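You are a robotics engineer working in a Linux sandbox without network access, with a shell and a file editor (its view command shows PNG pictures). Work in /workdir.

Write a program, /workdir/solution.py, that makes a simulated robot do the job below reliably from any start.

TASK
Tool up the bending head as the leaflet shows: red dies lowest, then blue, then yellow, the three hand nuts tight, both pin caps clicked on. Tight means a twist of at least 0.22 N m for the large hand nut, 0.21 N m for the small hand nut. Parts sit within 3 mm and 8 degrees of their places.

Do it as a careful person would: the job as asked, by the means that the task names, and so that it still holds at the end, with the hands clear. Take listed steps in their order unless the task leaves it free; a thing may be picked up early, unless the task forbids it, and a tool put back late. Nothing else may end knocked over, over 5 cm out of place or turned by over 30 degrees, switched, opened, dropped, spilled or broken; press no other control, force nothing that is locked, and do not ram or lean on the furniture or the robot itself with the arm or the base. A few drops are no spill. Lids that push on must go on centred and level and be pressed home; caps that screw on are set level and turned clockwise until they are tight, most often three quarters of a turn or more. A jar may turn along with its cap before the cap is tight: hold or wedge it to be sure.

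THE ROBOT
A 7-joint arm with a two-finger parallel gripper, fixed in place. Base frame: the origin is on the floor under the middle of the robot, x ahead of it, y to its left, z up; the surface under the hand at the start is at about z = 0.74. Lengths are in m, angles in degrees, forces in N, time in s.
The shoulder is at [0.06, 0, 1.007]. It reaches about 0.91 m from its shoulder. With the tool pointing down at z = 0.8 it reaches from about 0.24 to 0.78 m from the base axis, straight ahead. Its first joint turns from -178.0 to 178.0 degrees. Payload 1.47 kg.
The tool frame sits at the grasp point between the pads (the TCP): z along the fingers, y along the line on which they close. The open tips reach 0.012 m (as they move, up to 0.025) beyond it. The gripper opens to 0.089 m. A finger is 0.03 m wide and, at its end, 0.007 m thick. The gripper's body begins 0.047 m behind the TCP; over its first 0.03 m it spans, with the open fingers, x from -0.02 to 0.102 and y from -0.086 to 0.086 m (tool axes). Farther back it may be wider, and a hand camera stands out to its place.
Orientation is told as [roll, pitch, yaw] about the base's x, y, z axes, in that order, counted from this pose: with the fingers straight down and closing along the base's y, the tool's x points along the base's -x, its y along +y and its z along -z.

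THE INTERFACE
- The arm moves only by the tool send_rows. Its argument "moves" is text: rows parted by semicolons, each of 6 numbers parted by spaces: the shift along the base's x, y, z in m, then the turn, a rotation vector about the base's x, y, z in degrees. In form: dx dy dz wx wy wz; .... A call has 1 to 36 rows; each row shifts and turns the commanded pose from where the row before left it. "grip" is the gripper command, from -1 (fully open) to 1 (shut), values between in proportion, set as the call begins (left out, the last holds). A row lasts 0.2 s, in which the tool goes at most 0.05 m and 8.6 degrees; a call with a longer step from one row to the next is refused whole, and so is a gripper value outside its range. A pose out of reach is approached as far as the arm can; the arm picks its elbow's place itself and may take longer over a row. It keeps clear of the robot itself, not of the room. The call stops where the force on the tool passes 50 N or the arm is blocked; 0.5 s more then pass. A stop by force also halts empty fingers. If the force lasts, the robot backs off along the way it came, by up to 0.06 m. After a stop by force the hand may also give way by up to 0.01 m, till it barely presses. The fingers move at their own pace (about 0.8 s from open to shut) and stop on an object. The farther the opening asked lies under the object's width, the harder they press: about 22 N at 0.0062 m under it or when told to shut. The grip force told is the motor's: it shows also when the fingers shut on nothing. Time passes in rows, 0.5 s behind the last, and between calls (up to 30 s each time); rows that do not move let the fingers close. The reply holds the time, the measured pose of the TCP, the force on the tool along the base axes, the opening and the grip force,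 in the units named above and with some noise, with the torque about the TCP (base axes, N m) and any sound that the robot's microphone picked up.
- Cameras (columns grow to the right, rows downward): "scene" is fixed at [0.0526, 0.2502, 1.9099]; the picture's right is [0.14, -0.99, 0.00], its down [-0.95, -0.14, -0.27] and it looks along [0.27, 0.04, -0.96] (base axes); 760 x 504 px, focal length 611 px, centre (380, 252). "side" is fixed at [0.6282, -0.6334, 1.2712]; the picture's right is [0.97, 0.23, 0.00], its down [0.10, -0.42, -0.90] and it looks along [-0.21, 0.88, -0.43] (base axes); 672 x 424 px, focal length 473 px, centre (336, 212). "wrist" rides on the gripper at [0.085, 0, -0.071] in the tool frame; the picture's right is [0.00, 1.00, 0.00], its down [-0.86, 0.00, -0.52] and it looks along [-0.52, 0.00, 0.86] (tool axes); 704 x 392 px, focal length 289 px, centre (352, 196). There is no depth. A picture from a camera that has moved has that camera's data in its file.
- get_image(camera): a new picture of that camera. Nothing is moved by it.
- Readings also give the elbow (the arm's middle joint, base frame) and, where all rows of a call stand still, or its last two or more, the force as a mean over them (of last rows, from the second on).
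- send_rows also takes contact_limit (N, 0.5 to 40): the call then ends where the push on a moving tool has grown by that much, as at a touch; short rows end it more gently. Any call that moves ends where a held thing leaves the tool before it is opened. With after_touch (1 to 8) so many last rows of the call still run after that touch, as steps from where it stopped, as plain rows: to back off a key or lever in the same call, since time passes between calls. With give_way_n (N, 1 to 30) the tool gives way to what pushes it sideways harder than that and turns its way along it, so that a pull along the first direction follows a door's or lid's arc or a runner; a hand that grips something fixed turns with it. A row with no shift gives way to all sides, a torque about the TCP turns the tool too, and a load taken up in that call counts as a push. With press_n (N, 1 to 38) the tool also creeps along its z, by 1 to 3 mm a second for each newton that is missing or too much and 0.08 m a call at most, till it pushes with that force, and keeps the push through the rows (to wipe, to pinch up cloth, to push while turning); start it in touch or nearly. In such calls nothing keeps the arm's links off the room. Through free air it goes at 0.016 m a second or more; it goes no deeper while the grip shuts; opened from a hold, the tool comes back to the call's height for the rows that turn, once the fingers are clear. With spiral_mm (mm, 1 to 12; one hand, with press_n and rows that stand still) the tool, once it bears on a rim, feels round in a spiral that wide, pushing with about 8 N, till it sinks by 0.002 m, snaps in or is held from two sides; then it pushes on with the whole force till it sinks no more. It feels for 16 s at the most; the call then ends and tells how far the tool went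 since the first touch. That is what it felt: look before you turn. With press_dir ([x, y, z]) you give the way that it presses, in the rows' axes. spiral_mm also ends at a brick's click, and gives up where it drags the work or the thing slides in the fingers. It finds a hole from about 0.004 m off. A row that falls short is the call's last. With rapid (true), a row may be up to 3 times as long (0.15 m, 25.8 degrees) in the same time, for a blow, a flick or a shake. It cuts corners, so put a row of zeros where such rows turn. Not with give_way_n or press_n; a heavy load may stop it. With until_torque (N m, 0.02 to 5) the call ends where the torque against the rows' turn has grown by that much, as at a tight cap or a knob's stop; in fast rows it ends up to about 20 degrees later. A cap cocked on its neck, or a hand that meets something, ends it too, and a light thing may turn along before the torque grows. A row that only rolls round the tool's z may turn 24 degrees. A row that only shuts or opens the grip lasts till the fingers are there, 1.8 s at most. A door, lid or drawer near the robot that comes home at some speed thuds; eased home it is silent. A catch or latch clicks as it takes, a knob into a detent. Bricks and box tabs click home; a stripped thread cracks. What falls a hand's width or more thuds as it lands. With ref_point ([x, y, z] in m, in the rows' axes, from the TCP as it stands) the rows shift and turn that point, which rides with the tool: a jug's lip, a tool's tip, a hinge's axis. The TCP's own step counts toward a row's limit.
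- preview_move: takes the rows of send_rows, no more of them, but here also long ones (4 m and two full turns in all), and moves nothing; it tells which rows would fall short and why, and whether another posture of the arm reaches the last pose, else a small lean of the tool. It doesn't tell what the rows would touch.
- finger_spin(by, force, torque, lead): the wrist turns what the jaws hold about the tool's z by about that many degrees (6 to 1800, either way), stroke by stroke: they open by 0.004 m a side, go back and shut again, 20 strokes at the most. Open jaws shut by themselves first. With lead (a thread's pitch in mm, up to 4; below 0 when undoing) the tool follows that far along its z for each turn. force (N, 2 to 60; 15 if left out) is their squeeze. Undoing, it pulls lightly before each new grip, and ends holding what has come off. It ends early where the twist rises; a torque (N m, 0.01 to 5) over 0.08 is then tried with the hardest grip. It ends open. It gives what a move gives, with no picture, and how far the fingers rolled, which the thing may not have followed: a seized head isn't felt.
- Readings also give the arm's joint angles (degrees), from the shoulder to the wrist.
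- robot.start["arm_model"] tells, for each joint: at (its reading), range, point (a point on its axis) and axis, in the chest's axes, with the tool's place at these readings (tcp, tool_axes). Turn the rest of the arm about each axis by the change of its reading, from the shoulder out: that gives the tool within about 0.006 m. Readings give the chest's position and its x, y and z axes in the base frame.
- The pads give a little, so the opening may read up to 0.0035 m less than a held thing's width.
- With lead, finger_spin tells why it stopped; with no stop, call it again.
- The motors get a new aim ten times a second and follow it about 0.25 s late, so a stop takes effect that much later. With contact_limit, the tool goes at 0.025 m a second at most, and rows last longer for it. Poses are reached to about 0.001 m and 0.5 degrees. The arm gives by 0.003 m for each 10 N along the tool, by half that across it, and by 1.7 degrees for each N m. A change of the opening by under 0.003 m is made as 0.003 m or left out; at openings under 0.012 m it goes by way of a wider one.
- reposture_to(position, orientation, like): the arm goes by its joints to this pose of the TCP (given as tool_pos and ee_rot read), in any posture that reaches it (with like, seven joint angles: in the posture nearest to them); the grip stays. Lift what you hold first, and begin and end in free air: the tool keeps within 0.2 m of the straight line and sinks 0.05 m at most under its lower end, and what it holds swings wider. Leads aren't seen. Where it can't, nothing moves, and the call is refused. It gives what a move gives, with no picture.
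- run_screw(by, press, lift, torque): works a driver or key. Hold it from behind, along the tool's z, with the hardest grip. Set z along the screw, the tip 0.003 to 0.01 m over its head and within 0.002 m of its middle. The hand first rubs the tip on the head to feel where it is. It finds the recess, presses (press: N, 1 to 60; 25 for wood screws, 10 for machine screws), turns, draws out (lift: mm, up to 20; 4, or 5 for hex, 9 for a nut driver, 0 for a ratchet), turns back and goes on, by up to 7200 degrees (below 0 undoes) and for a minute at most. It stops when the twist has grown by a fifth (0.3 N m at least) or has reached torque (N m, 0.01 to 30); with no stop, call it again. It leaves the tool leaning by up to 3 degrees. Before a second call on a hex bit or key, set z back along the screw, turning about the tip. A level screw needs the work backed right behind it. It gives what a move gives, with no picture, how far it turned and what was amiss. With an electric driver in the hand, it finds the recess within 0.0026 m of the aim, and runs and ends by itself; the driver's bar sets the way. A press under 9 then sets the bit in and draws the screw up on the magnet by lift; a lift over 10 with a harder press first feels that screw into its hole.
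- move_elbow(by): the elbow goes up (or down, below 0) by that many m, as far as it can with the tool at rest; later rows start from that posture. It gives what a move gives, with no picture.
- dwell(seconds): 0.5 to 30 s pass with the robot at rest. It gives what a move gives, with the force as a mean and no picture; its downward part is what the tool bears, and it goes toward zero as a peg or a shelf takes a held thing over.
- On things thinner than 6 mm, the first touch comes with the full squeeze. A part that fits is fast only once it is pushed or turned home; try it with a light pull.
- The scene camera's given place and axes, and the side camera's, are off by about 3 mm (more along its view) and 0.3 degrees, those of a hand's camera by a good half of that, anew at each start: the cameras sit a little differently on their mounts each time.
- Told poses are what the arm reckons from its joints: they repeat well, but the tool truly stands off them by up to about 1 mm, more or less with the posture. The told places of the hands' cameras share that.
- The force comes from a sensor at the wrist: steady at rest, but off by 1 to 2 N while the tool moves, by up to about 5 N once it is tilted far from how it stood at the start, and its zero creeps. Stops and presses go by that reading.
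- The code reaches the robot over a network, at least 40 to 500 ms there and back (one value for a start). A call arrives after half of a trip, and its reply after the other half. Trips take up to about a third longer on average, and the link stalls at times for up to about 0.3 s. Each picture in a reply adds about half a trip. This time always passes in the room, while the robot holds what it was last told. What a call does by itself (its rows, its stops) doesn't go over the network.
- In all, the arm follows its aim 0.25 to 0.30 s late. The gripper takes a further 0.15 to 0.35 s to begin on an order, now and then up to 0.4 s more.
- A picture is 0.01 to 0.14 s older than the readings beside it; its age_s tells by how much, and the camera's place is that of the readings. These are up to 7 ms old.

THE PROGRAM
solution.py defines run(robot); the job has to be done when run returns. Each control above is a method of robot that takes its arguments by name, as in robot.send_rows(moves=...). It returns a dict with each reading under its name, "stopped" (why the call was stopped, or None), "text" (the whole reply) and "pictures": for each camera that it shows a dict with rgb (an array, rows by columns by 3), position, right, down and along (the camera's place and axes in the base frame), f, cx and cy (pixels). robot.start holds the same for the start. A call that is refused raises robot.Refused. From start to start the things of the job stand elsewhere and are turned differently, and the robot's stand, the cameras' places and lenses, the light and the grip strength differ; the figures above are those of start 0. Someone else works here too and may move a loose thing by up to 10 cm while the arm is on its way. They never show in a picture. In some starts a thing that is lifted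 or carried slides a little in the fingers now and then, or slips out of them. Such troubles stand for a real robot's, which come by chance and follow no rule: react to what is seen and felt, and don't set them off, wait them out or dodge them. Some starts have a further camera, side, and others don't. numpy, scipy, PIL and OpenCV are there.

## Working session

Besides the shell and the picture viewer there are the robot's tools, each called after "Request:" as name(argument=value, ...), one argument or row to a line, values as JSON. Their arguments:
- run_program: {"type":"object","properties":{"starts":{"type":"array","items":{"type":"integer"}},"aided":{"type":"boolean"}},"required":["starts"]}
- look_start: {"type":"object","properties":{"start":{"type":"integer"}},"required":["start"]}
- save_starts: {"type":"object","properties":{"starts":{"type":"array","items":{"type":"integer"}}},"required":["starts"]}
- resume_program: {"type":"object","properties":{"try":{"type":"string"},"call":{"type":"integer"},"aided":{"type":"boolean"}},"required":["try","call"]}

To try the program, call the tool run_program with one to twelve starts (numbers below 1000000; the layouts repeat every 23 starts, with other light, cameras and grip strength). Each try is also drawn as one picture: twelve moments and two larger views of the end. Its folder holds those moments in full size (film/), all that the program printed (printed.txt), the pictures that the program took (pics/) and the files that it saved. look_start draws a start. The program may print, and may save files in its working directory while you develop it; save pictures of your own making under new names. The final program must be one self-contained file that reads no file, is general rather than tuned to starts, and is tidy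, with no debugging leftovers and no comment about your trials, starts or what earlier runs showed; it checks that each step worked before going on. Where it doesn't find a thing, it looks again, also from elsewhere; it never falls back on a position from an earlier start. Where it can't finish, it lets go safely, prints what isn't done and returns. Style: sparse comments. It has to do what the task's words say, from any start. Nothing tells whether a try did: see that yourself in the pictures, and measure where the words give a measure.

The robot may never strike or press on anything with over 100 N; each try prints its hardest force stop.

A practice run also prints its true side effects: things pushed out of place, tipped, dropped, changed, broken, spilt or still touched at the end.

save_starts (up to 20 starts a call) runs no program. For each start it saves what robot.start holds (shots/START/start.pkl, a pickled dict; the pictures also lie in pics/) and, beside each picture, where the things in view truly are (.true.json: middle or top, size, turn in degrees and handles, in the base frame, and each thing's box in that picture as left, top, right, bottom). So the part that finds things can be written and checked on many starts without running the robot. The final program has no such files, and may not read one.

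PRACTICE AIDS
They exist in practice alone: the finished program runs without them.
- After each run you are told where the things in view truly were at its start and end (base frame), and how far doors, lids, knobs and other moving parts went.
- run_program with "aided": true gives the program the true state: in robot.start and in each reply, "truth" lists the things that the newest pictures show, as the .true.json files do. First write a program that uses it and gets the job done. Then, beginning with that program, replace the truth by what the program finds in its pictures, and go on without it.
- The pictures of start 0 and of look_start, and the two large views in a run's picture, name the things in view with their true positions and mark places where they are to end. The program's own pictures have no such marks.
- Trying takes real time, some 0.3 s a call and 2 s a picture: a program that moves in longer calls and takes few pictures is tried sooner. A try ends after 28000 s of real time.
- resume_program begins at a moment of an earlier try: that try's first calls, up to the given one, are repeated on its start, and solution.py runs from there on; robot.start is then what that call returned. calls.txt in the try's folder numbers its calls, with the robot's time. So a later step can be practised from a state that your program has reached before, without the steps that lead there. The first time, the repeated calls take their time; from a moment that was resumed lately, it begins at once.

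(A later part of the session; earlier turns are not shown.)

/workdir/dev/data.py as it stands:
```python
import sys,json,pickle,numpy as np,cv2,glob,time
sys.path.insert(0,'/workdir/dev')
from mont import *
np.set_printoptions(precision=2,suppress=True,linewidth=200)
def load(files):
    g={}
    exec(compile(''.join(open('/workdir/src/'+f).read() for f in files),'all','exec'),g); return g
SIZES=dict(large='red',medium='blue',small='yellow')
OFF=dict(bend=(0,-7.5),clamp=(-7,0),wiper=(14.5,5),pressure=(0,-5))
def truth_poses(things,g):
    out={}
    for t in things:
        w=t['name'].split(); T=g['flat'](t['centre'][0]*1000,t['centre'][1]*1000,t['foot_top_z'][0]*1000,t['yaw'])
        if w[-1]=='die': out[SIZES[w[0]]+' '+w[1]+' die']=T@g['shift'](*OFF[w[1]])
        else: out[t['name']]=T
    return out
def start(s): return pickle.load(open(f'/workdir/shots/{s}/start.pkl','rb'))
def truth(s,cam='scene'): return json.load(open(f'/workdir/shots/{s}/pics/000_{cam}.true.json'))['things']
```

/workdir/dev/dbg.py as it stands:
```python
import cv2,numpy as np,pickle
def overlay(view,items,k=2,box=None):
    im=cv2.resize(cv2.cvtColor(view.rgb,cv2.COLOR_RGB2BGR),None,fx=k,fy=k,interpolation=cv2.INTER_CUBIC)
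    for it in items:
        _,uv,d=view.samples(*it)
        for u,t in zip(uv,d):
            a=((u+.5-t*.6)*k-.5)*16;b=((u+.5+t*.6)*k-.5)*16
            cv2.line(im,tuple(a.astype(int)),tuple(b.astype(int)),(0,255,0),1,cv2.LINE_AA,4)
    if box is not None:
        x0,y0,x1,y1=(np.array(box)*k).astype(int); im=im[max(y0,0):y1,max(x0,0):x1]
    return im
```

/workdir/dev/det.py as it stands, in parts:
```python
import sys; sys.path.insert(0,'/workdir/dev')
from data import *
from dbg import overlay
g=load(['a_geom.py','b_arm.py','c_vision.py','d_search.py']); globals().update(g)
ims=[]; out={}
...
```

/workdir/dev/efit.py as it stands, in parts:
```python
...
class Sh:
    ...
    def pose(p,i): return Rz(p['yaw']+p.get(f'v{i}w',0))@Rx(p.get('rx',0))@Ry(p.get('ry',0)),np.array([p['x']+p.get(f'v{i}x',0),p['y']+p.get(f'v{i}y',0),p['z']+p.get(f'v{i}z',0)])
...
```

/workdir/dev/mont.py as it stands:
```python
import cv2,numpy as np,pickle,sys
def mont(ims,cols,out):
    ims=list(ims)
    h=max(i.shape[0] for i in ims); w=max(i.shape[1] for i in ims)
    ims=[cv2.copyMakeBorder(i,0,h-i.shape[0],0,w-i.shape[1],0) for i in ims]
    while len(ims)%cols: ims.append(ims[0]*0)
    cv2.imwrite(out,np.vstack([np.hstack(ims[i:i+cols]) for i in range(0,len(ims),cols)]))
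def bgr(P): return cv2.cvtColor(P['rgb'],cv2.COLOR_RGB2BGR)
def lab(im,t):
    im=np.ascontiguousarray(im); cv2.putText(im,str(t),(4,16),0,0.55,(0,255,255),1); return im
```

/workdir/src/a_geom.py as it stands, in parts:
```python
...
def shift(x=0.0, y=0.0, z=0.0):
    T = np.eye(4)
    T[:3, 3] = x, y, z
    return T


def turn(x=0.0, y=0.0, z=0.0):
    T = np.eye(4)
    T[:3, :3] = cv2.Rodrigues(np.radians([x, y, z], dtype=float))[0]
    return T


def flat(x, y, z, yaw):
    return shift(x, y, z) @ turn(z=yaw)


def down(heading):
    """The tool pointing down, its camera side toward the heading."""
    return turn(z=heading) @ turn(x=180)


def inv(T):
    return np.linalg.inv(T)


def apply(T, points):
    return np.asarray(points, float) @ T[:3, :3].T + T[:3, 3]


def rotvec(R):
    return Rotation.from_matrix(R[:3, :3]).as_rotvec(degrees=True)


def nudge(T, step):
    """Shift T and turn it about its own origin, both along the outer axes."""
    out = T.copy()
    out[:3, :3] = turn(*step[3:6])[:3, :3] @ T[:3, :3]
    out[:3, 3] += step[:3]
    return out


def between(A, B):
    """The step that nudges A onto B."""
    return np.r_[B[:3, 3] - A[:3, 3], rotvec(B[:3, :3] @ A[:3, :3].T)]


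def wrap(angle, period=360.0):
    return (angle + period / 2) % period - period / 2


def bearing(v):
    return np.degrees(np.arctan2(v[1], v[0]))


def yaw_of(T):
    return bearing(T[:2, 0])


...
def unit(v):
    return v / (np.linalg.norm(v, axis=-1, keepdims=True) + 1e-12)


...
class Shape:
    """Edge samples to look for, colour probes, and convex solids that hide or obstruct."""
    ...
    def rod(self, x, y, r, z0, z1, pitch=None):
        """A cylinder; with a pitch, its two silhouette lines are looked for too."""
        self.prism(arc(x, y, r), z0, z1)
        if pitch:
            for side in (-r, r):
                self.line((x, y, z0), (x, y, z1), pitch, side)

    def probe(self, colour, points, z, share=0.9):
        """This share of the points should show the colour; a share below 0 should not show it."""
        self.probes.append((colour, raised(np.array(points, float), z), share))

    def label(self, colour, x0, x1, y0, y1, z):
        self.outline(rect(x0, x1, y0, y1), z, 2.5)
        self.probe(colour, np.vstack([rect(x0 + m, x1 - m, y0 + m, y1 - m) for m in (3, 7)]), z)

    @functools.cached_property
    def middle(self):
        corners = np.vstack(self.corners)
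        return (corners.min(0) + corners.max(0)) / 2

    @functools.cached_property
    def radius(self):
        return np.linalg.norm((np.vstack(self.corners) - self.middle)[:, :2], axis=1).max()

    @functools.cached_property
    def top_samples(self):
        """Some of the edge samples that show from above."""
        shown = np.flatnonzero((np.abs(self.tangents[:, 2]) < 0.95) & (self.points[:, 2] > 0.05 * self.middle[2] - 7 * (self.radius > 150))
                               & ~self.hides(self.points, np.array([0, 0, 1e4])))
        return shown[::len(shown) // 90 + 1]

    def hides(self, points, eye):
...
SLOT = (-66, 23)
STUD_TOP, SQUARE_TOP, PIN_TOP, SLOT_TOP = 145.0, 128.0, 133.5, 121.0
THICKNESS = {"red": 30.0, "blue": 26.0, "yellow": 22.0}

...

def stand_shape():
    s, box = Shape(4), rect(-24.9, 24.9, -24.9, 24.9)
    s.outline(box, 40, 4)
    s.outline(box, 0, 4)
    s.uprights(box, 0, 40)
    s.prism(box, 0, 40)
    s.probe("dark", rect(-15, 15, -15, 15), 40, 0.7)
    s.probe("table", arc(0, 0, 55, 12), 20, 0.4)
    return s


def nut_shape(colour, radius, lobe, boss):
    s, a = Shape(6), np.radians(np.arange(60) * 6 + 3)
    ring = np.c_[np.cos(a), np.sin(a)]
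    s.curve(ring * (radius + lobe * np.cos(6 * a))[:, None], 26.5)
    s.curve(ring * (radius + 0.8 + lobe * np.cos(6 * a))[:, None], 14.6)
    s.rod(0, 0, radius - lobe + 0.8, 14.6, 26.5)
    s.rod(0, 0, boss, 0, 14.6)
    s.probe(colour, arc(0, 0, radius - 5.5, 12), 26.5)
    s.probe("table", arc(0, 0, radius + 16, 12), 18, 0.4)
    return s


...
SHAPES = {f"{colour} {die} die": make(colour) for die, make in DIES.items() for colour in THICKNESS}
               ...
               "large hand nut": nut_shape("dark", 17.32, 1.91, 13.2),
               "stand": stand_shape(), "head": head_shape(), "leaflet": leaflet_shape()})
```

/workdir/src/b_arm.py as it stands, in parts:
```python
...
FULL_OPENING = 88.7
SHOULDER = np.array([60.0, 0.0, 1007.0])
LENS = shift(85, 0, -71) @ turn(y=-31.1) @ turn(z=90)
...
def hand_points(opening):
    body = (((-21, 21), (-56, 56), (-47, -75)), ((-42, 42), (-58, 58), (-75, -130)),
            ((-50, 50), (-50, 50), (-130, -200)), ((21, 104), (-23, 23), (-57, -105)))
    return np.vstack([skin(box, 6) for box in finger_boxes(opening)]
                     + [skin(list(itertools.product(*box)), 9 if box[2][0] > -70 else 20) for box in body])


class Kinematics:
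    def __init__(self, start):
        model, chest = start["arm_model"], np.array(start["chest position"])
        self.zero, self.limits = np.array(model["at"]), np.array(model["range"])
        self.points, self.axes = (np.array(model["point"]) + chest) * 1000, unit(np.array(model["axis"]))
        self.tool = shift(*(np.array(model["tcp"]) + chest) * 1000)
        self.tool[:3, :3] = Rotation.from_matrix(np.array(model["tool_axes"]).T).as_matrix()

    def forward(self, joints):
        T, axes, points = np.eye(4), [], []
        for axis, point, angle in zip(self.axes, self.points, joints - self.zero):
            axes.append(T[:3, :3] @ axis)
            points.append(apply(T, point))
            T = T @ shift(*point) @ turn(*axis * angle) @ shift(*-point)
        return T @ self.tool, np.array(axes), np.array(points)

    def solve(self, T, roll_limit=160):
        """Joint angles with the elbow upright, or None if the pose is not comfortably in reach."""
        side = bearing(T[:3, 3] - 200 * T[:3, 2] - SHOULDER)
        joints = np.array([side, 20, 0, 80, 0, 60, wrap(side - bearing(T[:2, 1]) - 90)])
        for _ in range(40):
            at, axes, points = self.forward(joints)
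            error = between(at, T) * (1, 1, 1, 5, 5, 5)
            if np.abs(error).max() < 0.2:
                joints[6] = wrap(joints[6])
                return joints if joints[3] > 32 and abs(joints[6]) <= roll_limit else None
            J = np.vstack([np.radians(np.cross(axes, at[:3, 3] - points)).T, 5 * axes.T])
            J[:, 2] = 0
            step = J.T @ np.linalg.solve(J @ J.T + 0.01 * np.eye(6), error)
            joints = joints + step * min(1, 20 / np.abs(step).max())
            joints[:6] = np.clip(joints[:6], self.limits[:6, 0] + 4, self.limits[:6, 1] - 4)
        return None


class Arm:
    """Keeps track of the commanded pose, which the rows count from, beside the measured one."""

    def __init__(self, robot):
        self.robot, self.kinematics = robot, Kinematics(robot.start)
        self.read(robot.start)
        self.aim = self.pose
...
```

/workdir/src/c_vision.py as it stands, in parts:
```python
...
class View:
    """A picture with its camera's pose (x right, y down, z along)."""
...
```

View /workdir/tmp/a.png

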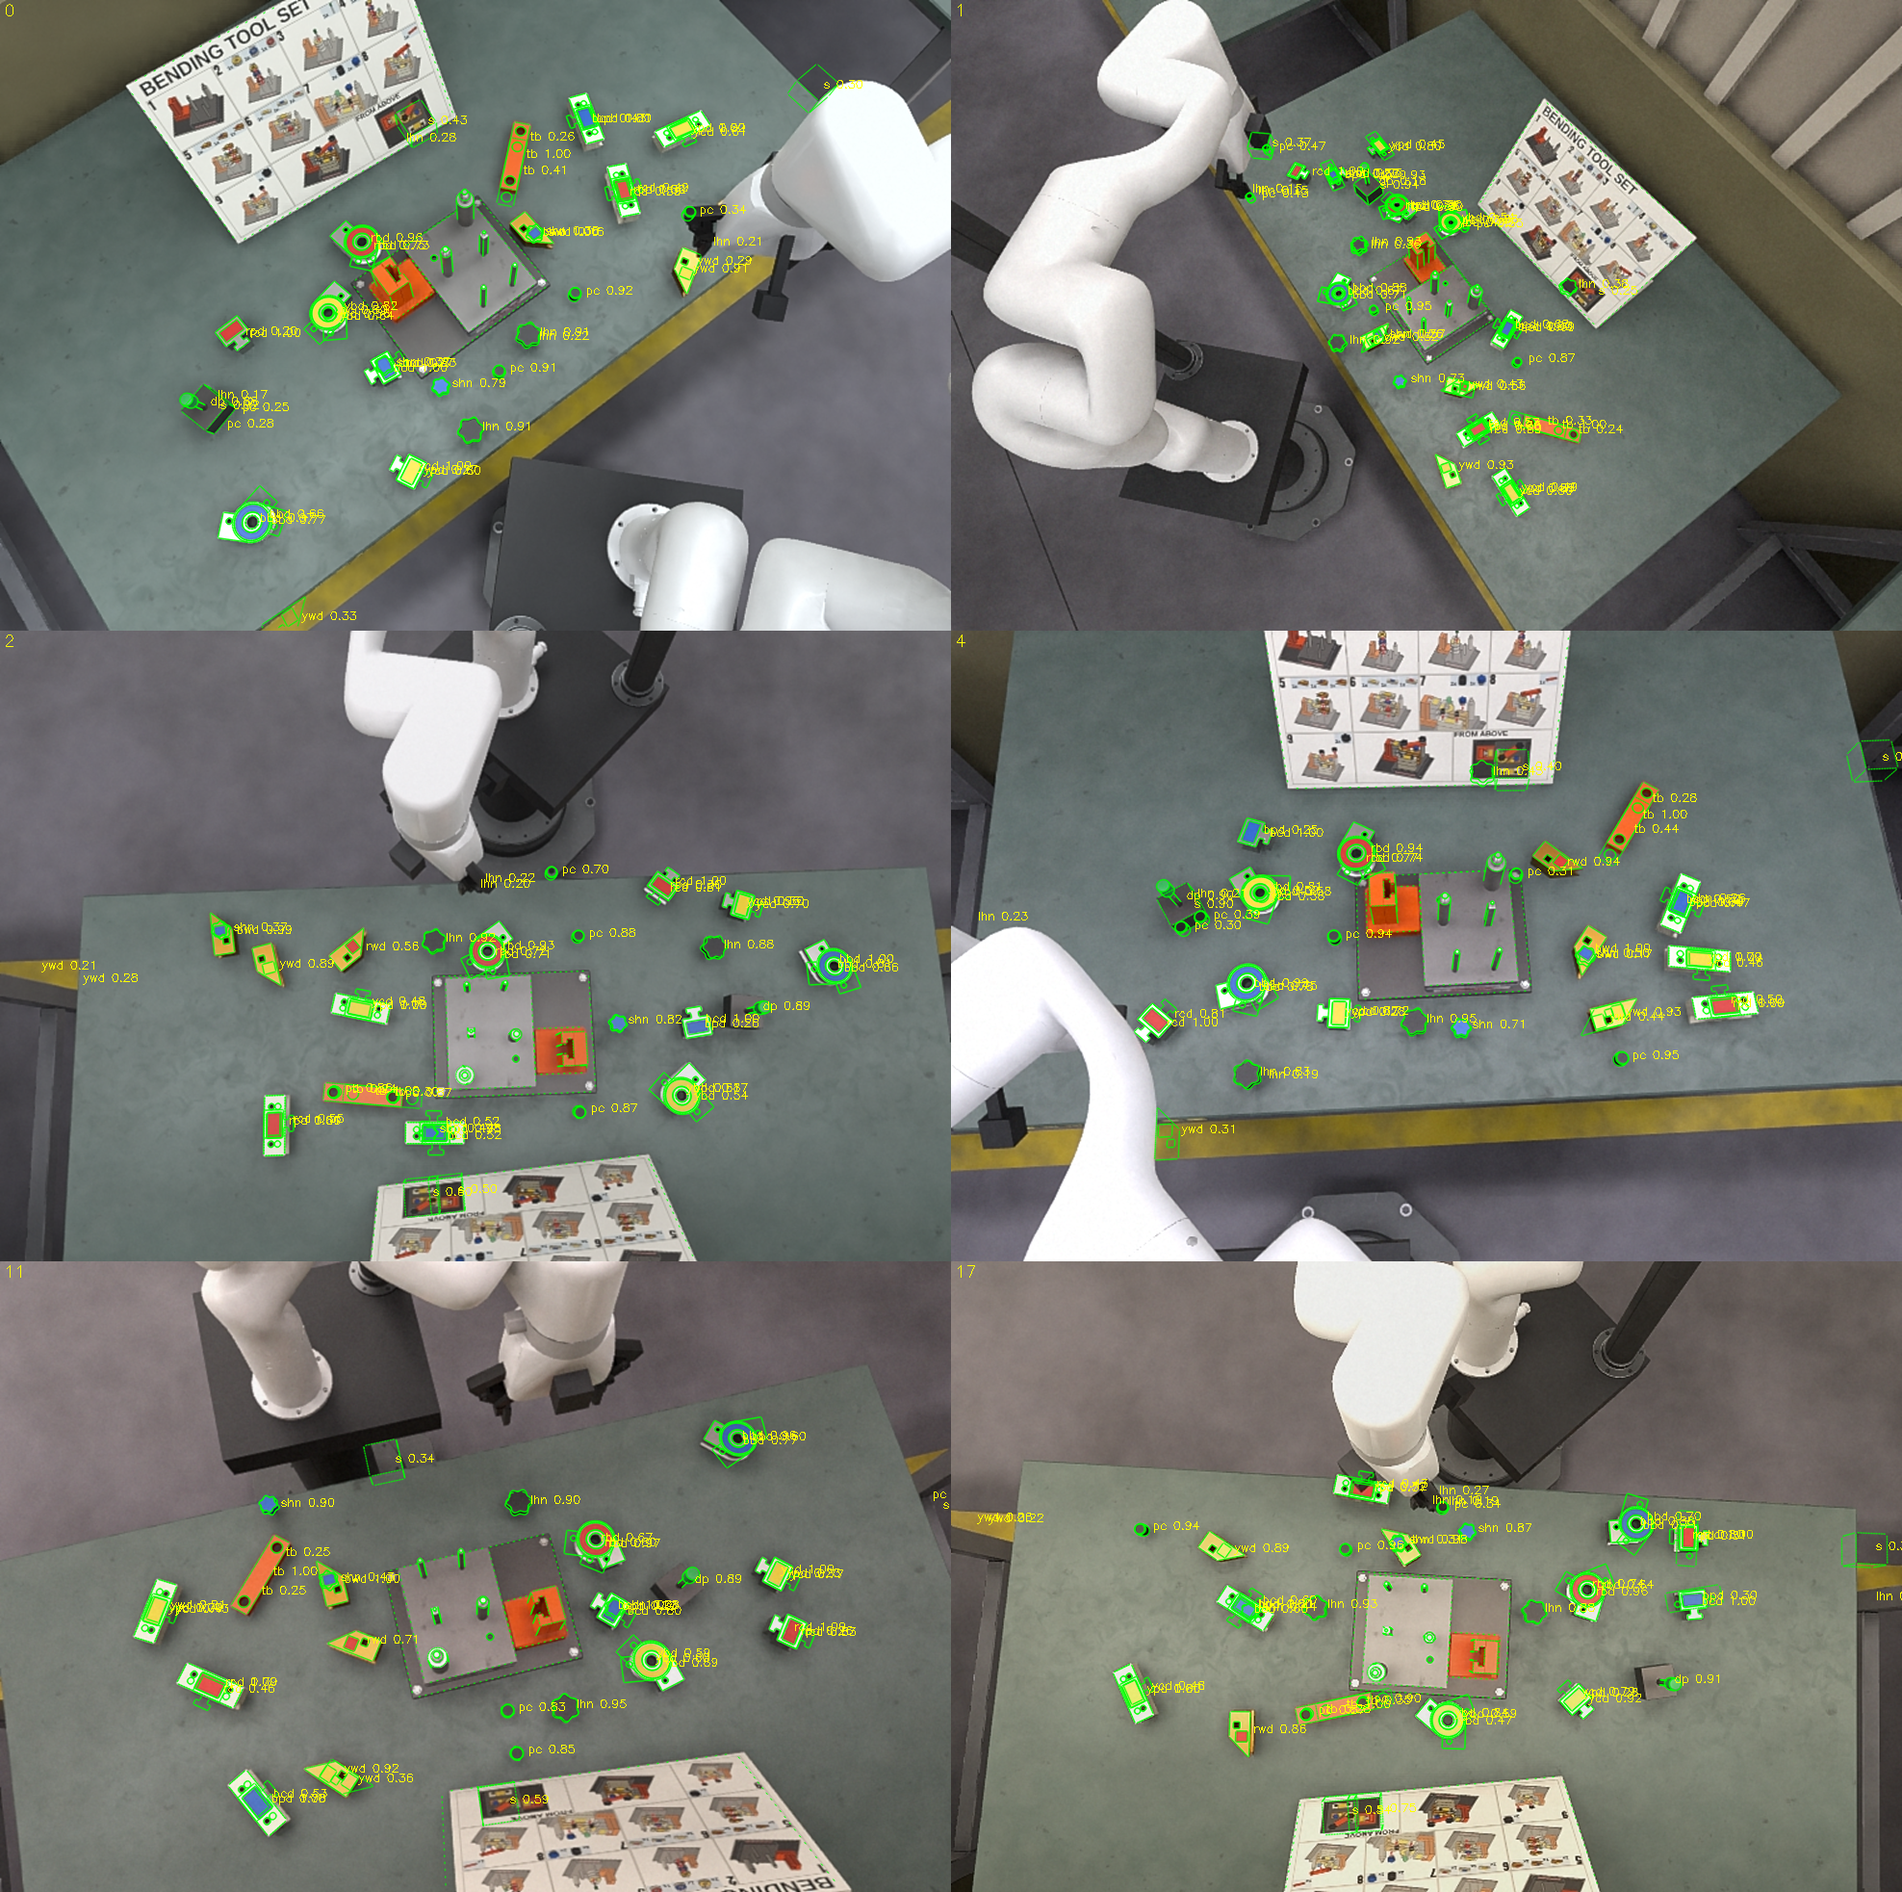

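```bash
cd /workdir && python3 dev/det.py $(seq 0 22) > tmp/det.txt; grep head tmp/det.txt | sed 's/np.float64//g' | cut -c1-200; cat > tmp/reach.py <<'EOF'
import sys; sys.path.insert(0,'/workdir/dev')
from data import *
g=load(['a_geom.py','b_arm.py','c_vision.py']); globals().update(g)
st=start(0); K=Kinematics(st); print(K.limits.tolist())
for z in (765,775,850):
  out=[]
  for lean in (0,5,10,15,20,30,40,50,60,70):
    r=700
    while K.solve(shift(60+r,0,z)@turn(y=-lean)@down(0)) is not None: r+=4
    out.append((lean,r-4))
  print(z,out)
for s in range(23):
    TP=truth_poses(truth(s),g); line=''
    for k,T in TP.items():
        c=apply(T,SHAPES[k].middle); r=np.linalg.norm(c[:2]-SHOULDER[:2])
        if r>705 or r<270: line+=' | %s %.0f %.0f'%(k.replace(' die',''),r,wrap(yaw_of(T)-bearing(c-SHOULDER),180))
    print(s,line)
EOF
python3 tmp/reach.py
```

```text
0 head [((0.9), [429.0, 347.0], -45), ((0.08), [476.0, 457.0], 46), ((0.03), [354.0, 345.0], -98)] leaf [((0.67), [-29.0, 245.0], -4), ((0.26), [251.0, 426.0], 71)]
1 head [((0.88), [418.0, 421.0], -45), ((0.06), [453.0, 507.0], 31), ((0.04), [374.0, 579.0], 109)] leaf [((0.67), [64.0, 253.0], 5), ((0.31), [-228.0, 398.0], -64)]
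2 head [((0.86), [496.0, 431.0], -45), ((0.05), [432.0, 571.0], 129), ((0.03), [535.0, 521.0], 41)] leaf [((0.69), [7.0, 204.0], 4), ((0.11), [-8.0, -570.0], -108)]
3 head [] leaf []
4 head [((0.86), [596.0, -195.0], -90), ((0.03), [680.0, -162.0], -19), ((0.03), [643.0, -52.0], 76)] leaf [((0.73), [-23.0, 243.0], -2), ((0.42), [230.0, 433.0], 78)]
5 head [] leaf []
6 head [((0.87), [433.0, 351.0], -45), ((0.07), [481.0, 458.0], 43), ((0.04), [374.0, 485.0], 118)] leaf [((0.62), [44.0, 258.0], -2), ((0.39), [-162.0, 390.0], -93)]
7 head [((0.24), [606.0, 1.0], -90), ((0.06), [654.0, 128.0], 74), ((0.03), [696.0, 43.0], -12)] leaf [((0.75), [-38.0, 261.0], 13), ((0.32), [163.0, 534.0], 89)]
8 head [((0.76), [418.0, 352.0], -45), ((0.04), [425.0, 435.0], 55)] leaf [((1.0), [10.0, 261.0], -9), ((0.38), [263.0, 360.0], 71)]
9 head [((0.86), [384.0, 458.0], -45), ((0.04), [354.0, 588.0], 105), ((0.03), [410.0, 589.0], 55)] leaf [((1.0), [-31.0, 247.0], 12), ((0.44), [162.0, 505.0], 93)]
10 head [] leaf []
11 head [((0.9), [501.0, 193.0], -90), ((0.06), [526.0, 326.0], 114), ((0.05), [462.0, 309.0], 169)] leaf [((0.56), [-95.0, 248.0], -6), ((0.24), [-322.0, 289.0], -68)]
12 head [((0.88), [392.0, 387.0], -45), ((0.1), [434.0, 500.0], 42), ((0.04), [295.0, 410.0], -124)] leaf [((1.0), [-79.0, 227.0], -2), ((0.35), [164.0, 447.0], 82)]
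13 head [((0.65), [559.0, 209.0], -45), ((0.05), [600.0, 329.0], 54)] leaf [((0.92), [4.0, 248.0], 10), ((0.33), [231.0, 485.0], 85)]
14 head [((0.75), [494.0, 101.0], -90), ((0.09), [526.0, 239.0], 103), ((0.08), [454.0, 211.0], 173)] leaf [((0.68), [29.0, 224.0], 4), ((0.18), [-97.0, 212.0], 5)]
15 head [((0.83), [388.0, 394.0], -45), ((0.07), [439.0, 499.0], 42), ((0.02), [311.0, 518.0], 133)] leaf [((0.53), [4.0, 250.0], -5), ((0.22), [-204.0, 419.0], -91)]
16 head [((0.82), [538.0, 319.0], -45), ((0.06), [572.0, 415.0], 50), ((0.03), [435.0, 358.0], -148)] leaf [((0.7), [-103.0, 226.0], -1), ((0.32), [113.0, 465.0], 88)]
17 head [((0.8), [459.0, 314.0], -45), ((0.05), [384.0, 447.0], 139), ((0.05), [354.0, 359.0], -139)] leaf [((0.8), [-18.0, 237.0], 8), ((0.16), [100.0, 254.0], 8)]
18 head [((0.9), [388.0, 458.0], -45), ((0.08), [398.0, 496.0], 5), ((0.07), [399.0, 562.0], 54)] leaf [((0.63), [-2.0, 188.0], -1), ((0.35), [298.0, 381.0], 66)]
19 head [((0.9), [463.0, 386.0], -45), ((0.07), [512.0, 495.0], 44), ((0.02), [406.0, 522.0], 125)] leaf [((1.0), [-46.0, 233.0], -1), ((0.37), [209.0, 438.0], 78)]
20 head [((0.92), [601.0, 58.0], -90), ((0.05), [670.0, 108.0], 6), ((0.04), [668.0, 77.0], -43)] leaf [((0.93), [76.0, 205.0], 0), ((0.33), [358.0, 408.0], 70)]
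21 head [((0.88), [498.0, 272.0], -45), ((0.05), [526.0, 356.0], 46)] leaf [((0.95), [-80.0, 254.0], -4), ((0.31), [-322.0, 390.0], -76)]
22 head [((0.89), [425.0, 424.0], -45), ((0.05), [315.0, 465.0], -141)] leaf [((1.0), [77.0, 252.0], -6), ((0.48), [351.0, 468.0], 75)]
[[-175.0, 175.0], [-116.0, 118.0], [-175.0, 175.0], [-3.0, 181.0], [-175.0, 175.0], [-95.0, 178.0], [-175.0, 175.0]]
765 [(0, 720), (5, 740), (10, 764), (15, 780), (20, 800), (30, 832), (40, 852), (50, 868), (60, 868), (70, 860)]
775 [(0, 720), (5, 740), (10, 764), (15, 780), (20, 800), (30, 832), (40, 856), (50, 868), (60, 872), (70, 864)]
850 [(0, 716), (5, 736), (10, 760), (15, 780), (20, 800), (30, 832), (40, 860), (50, 880), (60, 888), (70, 888)]
0 
1  | yellow bend 730 52 | yellow clamp 816 -33
2  | blue bend 712 70 | yellow bend 745 20 | red pressure 820 26 | blue pressure 760 -82 | tie bar 729 -77
3  | blue clamp 721 65 | blue pressure 752 -8
4  | red wiper 733 79 | red pressure 714 -31 | blue pressure 785 17 | yellow pressure 739 -47 | tie bar 869 1
5  | red pressure 751 -57 | blue pressure 799 -61 | yellow pressure 738 -55 | tie bar 720 87
6  | red bend 759 -61 | tie bar 714 5
7  | blue wiper 709 -76 | yellow pressure 855 35
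8  | yellow bend 748 -73 | blue clamp 708 74 | blue pressure 781 58 | tie bar 728 33
9  | red clamp 753 -53 | yellow pressure 709 30 | drive pin 783 -25 | tie bar 732 81 | small hand nut 720 27
10  | yellow bend 746 -78 | red clamp 740 54 | blue wiper 731 -15 | yellow pressure 762 42 | tie bar 798 28
11  | yellow bend 707 66 | red clamp 837 2 | yellow clamp 790 -6 | small hand nut 210 26
12  | blue clamp 728 -34 | blue wiper 734 -46 | blue pressure 764 86
13  | blue clamp 762 18 | red wiper 866 -14 | blue pressure 781 38 | yellow pressure 710 78 | tie bar 817 -64
14  | red clamp 725 -74 | red wiper 247 -16
15  | yellow bend 713 -15 | drive pin 750 -58 | tie bar 724 -2
16  | yellow clamp 774 0 | red wiper 772 -69 | blue wiper 820 -83 | yellow pressure 709 12
17  | red wiper 759 30 | yellow pressure 813 69
18  | blue clamp 770 65 | yellow clamp 713 -8 | yellow pressure 782 -11 | small hand nut 712 25
19  | red clamp 754 55 | blue wiper 717 -13 | tie bar 786 7 | large hand nut 751 80
20  | yellow bend 705 16 | blue clamp 781 -78 | yellow clamp 725 -24 | blue wiper 712 79 | drive pin 772 -35
21  | yellow bend 266 -51 | blue pressure 781 76
22  | yellow bend 709 -15 | tie bar 737 -57
```

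```bash
cd /workdir && python3 - <<'EOF'
p='src/a_geom.py'; s=open(p).read()
a=s.index('def stand_shape'); b=s.index('def nut_shape')
s=s[:a]+'''def post_shape(radius, height):
    s = Shape(360)
    s.rod(0, 0, radius, 0, height)
    return s


'''+s[b:]
s=s.replace('"stand": stand_shape(), "head"','"stand": post_shape(36, 36), "column": post_shape(90, 400), "head"')
s=s.replace('''def down(heading):
    """The tool pointing down, its camera side toward the heading."""
    return turn(z=heading) @ turn(x=180)
''','''def down(heading, pitch=0.0, roll=0.0):
    """The tool pointing down, its camera side toward the heading; pitch raises the camera side."""
    return turn(z=heading) @ turn(y=-pitch) @ turn(x=180 + roll)
''')
s=s.replace('''        shown = np.flatnonzero((np.abs(self.tangents[:, 2]) < 0.95) & (self.points[:, 2] > 0.05 * self.middle[2] - 7 * (self.radius > 150))
                               & ~self.hides(self.points, np.array([0, 0, 1e4])))
''','''        shown = np.flatnonzero((np.abs(self.tangents[:, 2]) < 0.95) & (np.abs(self.points[:, 2] - 0.3) > 0.1)
                               & ~self.hides(self.points, np.array([0, 0, 1e4])))
''')
s=s.replace('''    @functools.cached_property
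    def top_samples''','''    @functools.cached_property
    def hull(self):
        return np.vstack(self.corners + [self.points])

    @functools.cached_property
    def top_samples''')
s=s.replace("STUD_TOP, SQUARE_TOP, PIN_TOP, SLOT_TOP = 145.0, 128.0, 133.5, 121.0\n","")
open(p,'w').write(s)

p='src/b_arm.py'; s=open(p).read()
s=s[:s.index('class Kinematics')]+'''class Kinematics:
    def __init__(self, start):
        model, chest = start["arm_model"], np.array(start["chest position"])
        self.zero, self.limits = np.array(model["at"]), np.array(model["range"])
        self.points, self.axes = (np.array(model["point"]) + chest) * 1000, unit(np.array(model["axis"]))
        self.tool = shift(*(np.array(model["tcp"]) + chest) * 1000)
        self.tool[:3, :3] = Rotation.from_matrix(np.array(model["tool_axes"]).T).as_matrix()

    def forward(self, joints):
        R, t, axes, points = np.eye(3), np.zeros(3), [], []
        for axis, point, angle in zip(self.axes, self.points, np.radians(joints - self.zero)):
            axes.append(R @ axis)
            points.append(R @ point + t)
            R = R @ cv2.Rodrigues(axis * angle)[0]
            t = points[-1] - R @ point
        T = shift(*t)
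        T[:3, :3] = R
        return T @ self.tool, np.array(axes), np.array(points)

    def solve(self, T, roll_limit=150):
        """Joint angles with the elbow upright, or None if the pose is not comfortably in reach."""
        wrist = T[:3, 3] - 200 * T[:3, 2] - SHOULDER
        if np.linalg.norm(wrist) > 750:
            return None
        joints = np.array([bearing(wrist), 20, 0, 80, 0, 60, wrap(bearing(wrist) - heading_of(T))])
        for _ in range(25):
            at, axes, points = self.forward(joints)
            error = between(at, T) * (1, 1, 1, 5, 5, 5)
            if np.abs(error).max() < 0.3:
                joints[6] = wrap(joints[6])
                return joints if joints[3] > 36 and abs(joints[6]) <= roll_limit else None
            J = np.vstack([np.radians(np.cross(axes, at[:3, 3] - points)).T, 5 * axes.T])
            J[:, 2] = 0
            step = J.T @ np.linalg.solve(J @ J.T + 0.01 * np.eye(6), error)
            joints = joints + step * min(1, 20 / np.abs(step).max())
            joints[:6] = np.clip(joints[:6], self.limits[:6, 0] + 4, self.limits[:6, 1] - 4)
        return None

    def forearm(self, joints):
        """Points along the middle of the forearm and the wrist."""
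        points = self.forward(joints)[2][3:]
        return np.vstack([np.linspace(a, b, 6) for a, b in zip(points, points[1:])])


def heading_of(T):
    return bearing(T[:2, 1]) + 90


def to_polar(T):
    """Bearing, radius and height about the shoulder; the wrist's roll and the lean as seen from there."""
    side = bearing(T[:2, 3] - SHOULDER[:2])
    R = turn(z=-side) @ T
    axis = np.cross((0, 0, -1), R[:3, 2])
    lean = unit(axis) * np.degrees(np.arctan2(np.linalg.norm(axis), -R[2, 2]))
    return np.r_[side, np.linalg.norm(T[:2, 3] - SHOULDER[:2]), T[2, 3], yaw_of(turn(*-lean) @ R), lean[:2]]


def from_polar(p):
    return flat(*SHOULDER[:2], p[2], p[0]) @ shift(p[1]) @ turn(*p[4:]) @ down(p[3])


def spaced(poses, pace):
    """The path through the poses in steps that fit into a row."""
    path = []
    for a, b in zip(poses, poses[1:]):
        step = between(a, b)
        n = int(np.ceil(max(np.linalg.norm(step[:3]) / pace, np.linalg.norm(step[3:]) / 8)))
        path += [nudge(a, step * k / n) for k in range(1, n + 1)]
    return path


class Arm:
    """Keeps track of the commanded pose, which the rows count from, beside the measured one."""

    def __init__(self, robot):
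        self.robot, self.kinematics = robot, Kinematics(robot.start)
        self.read(robot.start)
        self.aim = self.pose

    def read(self, reply):
        self.reply = reply
        self.pose = shift(*np.array(reply["tool_pos"]) * 1000)
        self.pose[:3, :3] = (Rotation.from_euler("xyz", reply["ee_rot"], degrees=True).as_matrix()
                             @ np.diag([-1.0, 1, -1]))
        self.opening = reply["gripper_width"] * 1000
        self.force = np.array(reply["ft_force"])
        self.joints = np.array(reply["joint angles"])
        return not reply["stopped"]

    def rows(self, steps, **options):
        text = ";".join(" ".join("%.6f" % v for v in np.r_[s[:3] / 1000, s[3:]]) for s in np.array(steps, float))
        return self.read(self.robot.send_rows(moves=text, **options))

    def follow(self, poses, **options):
        """One row to each pose; False if the call was stopped."""
        for i in range(0, len(poses), 36):
            path = [self.aim] + list(poses[i:i + 36])
            done = self.rows([between(a, b) for a, b in zip(path, path[1:])], **options)
            if not done or np.linalg.norm(between(self.pose, path[-1])) > 12:
                self.aim = self.stopped_on(path)
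                return False
            self.aim = path[-1]
        return True

    def stopped_on(self, path):
        best = self.pose, 2.0
        for a, b in zip(path, path[1:]):
            step = between(a, b)
            share = (self.pose - a)[:3, 3] @ step[:3] / (step[:3] @ step[:3] + 1e-9)
            at = nudge(a, step * np.clip(share, 0, 1))
            gap = np.linalg.norm(between(at, self.pose))
            if gap < best[1]:
                best = at, gap
        return best[0]

    def line(self, T, pace=30.0, **options):
        return self.follow(spaced([self.aim, T], pace), **options)

    def feel(self, T, limit, pace=5.0):
        """Go toward T gently; False if something was touched on the way."""
        return self.line(T, pace, contact_limit=limit)

    def rest(self):
        self.rows(np.zeros((3, 6)))

    def jump(self, T, joints):
        angles = Rotation.from_matrix(T[:3, :3] @ np.diag([-1.0, 1, -1])).as_euler("xyz", degrees=True)
        done = self.read(self.robot.reposture_to(position=(T[:3, 3] / 1000).tolist(), orientation=angles.tolist(),
                                                 like=joints.tolist()))
        self.aim = T if done else self.pose
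        return done

    def grip(self, opening):
        self.rows([np.zeros(6)], grip=float(np.clip(1 - 2 * opening / FULL_OPENING, -1, 1)))
'''
open(p,'w').write(s)
p='src/a_geom.py'; s=open(p).read()
s=s.replace("    return Rotation.from_matrix(R[:3, :3]).as_rotvec(degrees=True)","    return Rotation.from_matrix(R[:3, :3]).as_rotvec(degrees=True)")
open(p,'w').write(s)
EOF
python3 - <<'EOF'
import sys; sys.path.insert(0,'/workdir/dev')
from data import *
g=load(['a_geom.py','b_arm.py','c_vision.py']); globals().update(g)
st=start(0); K=Kinematics(st)
T=shift(700,0,775)@down(0); t=time.time(); q=K.solve(T); print(q,time.time()-t, K.forward(q)[2])
for r in (200,220,250,700,715): print(r,K.solve(shift(60+r,0,775)@down(0)))
T=shift(500,200,800)@down(70,20,10); print(to_polar(T),between(T,from_polar(to_polar(T))),heading_of(T))
print(len(hand_points(40)))
for s in (0,1,2,3):
    st=start(s); a=Arm(type('R',(),dict(start=st))); v=View(st['pictures']['wrist'],88); print(between(LENS,inv(a.pose)@v.pose), a.joints)
EOF
```

```text
[ 0.01 45.98  0.   82.28  0.   51.74  0.01] 0.00168609619140625 [[  59.9    -0.1  1007.2 ]
 [  59.9    -0.1  1007.2 ]
 [ 270.6    -0.03 1210.83]
 [ 307.09    0.03 1173.  ]
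 [ 623.97    0.05 1021.82]
 [ 623.97    0.05 1021.82]
 [ 700.      0.04  924.8 ]]
200 None
220 None
250 [  0.03 -17.22   0.   173.13  -0.    24.08   0.04]
700 [ 0.01 61.28  0.   54.66  0.   64.05  0.01]
715 [ 0.01 67.84  0.   42.65  0.   69.51  0.01]
[ 24.44 483.32 800.    47.32  21.28  -6.57] [ 0.  0.  0. -0. -0. -0.] 73.45117839701884
2192
[ 0.5   0.2  -0.1  -0.   -0.02  0.16] [  81.2  -54.   -44.9  116.3  -36.2  104.7 -139.7]
[-0.28 -0.2   0.35 -0.05 -0.11  0.01] [ 81.6  -5.4   2.3  93.7   0.3  91.7 -96.2]
[ 0.1   0.8   0.2   0.08 -0.06 -0.01] [  54.   -14.4  -20.4  116.1   -5.1   77.5 -144.7]
[-0.32  0.32  0.15  0.15  0.09  0.08] [  76.8  -47.6  -44.6  126.   -31.3   91.6 -137.8]
```

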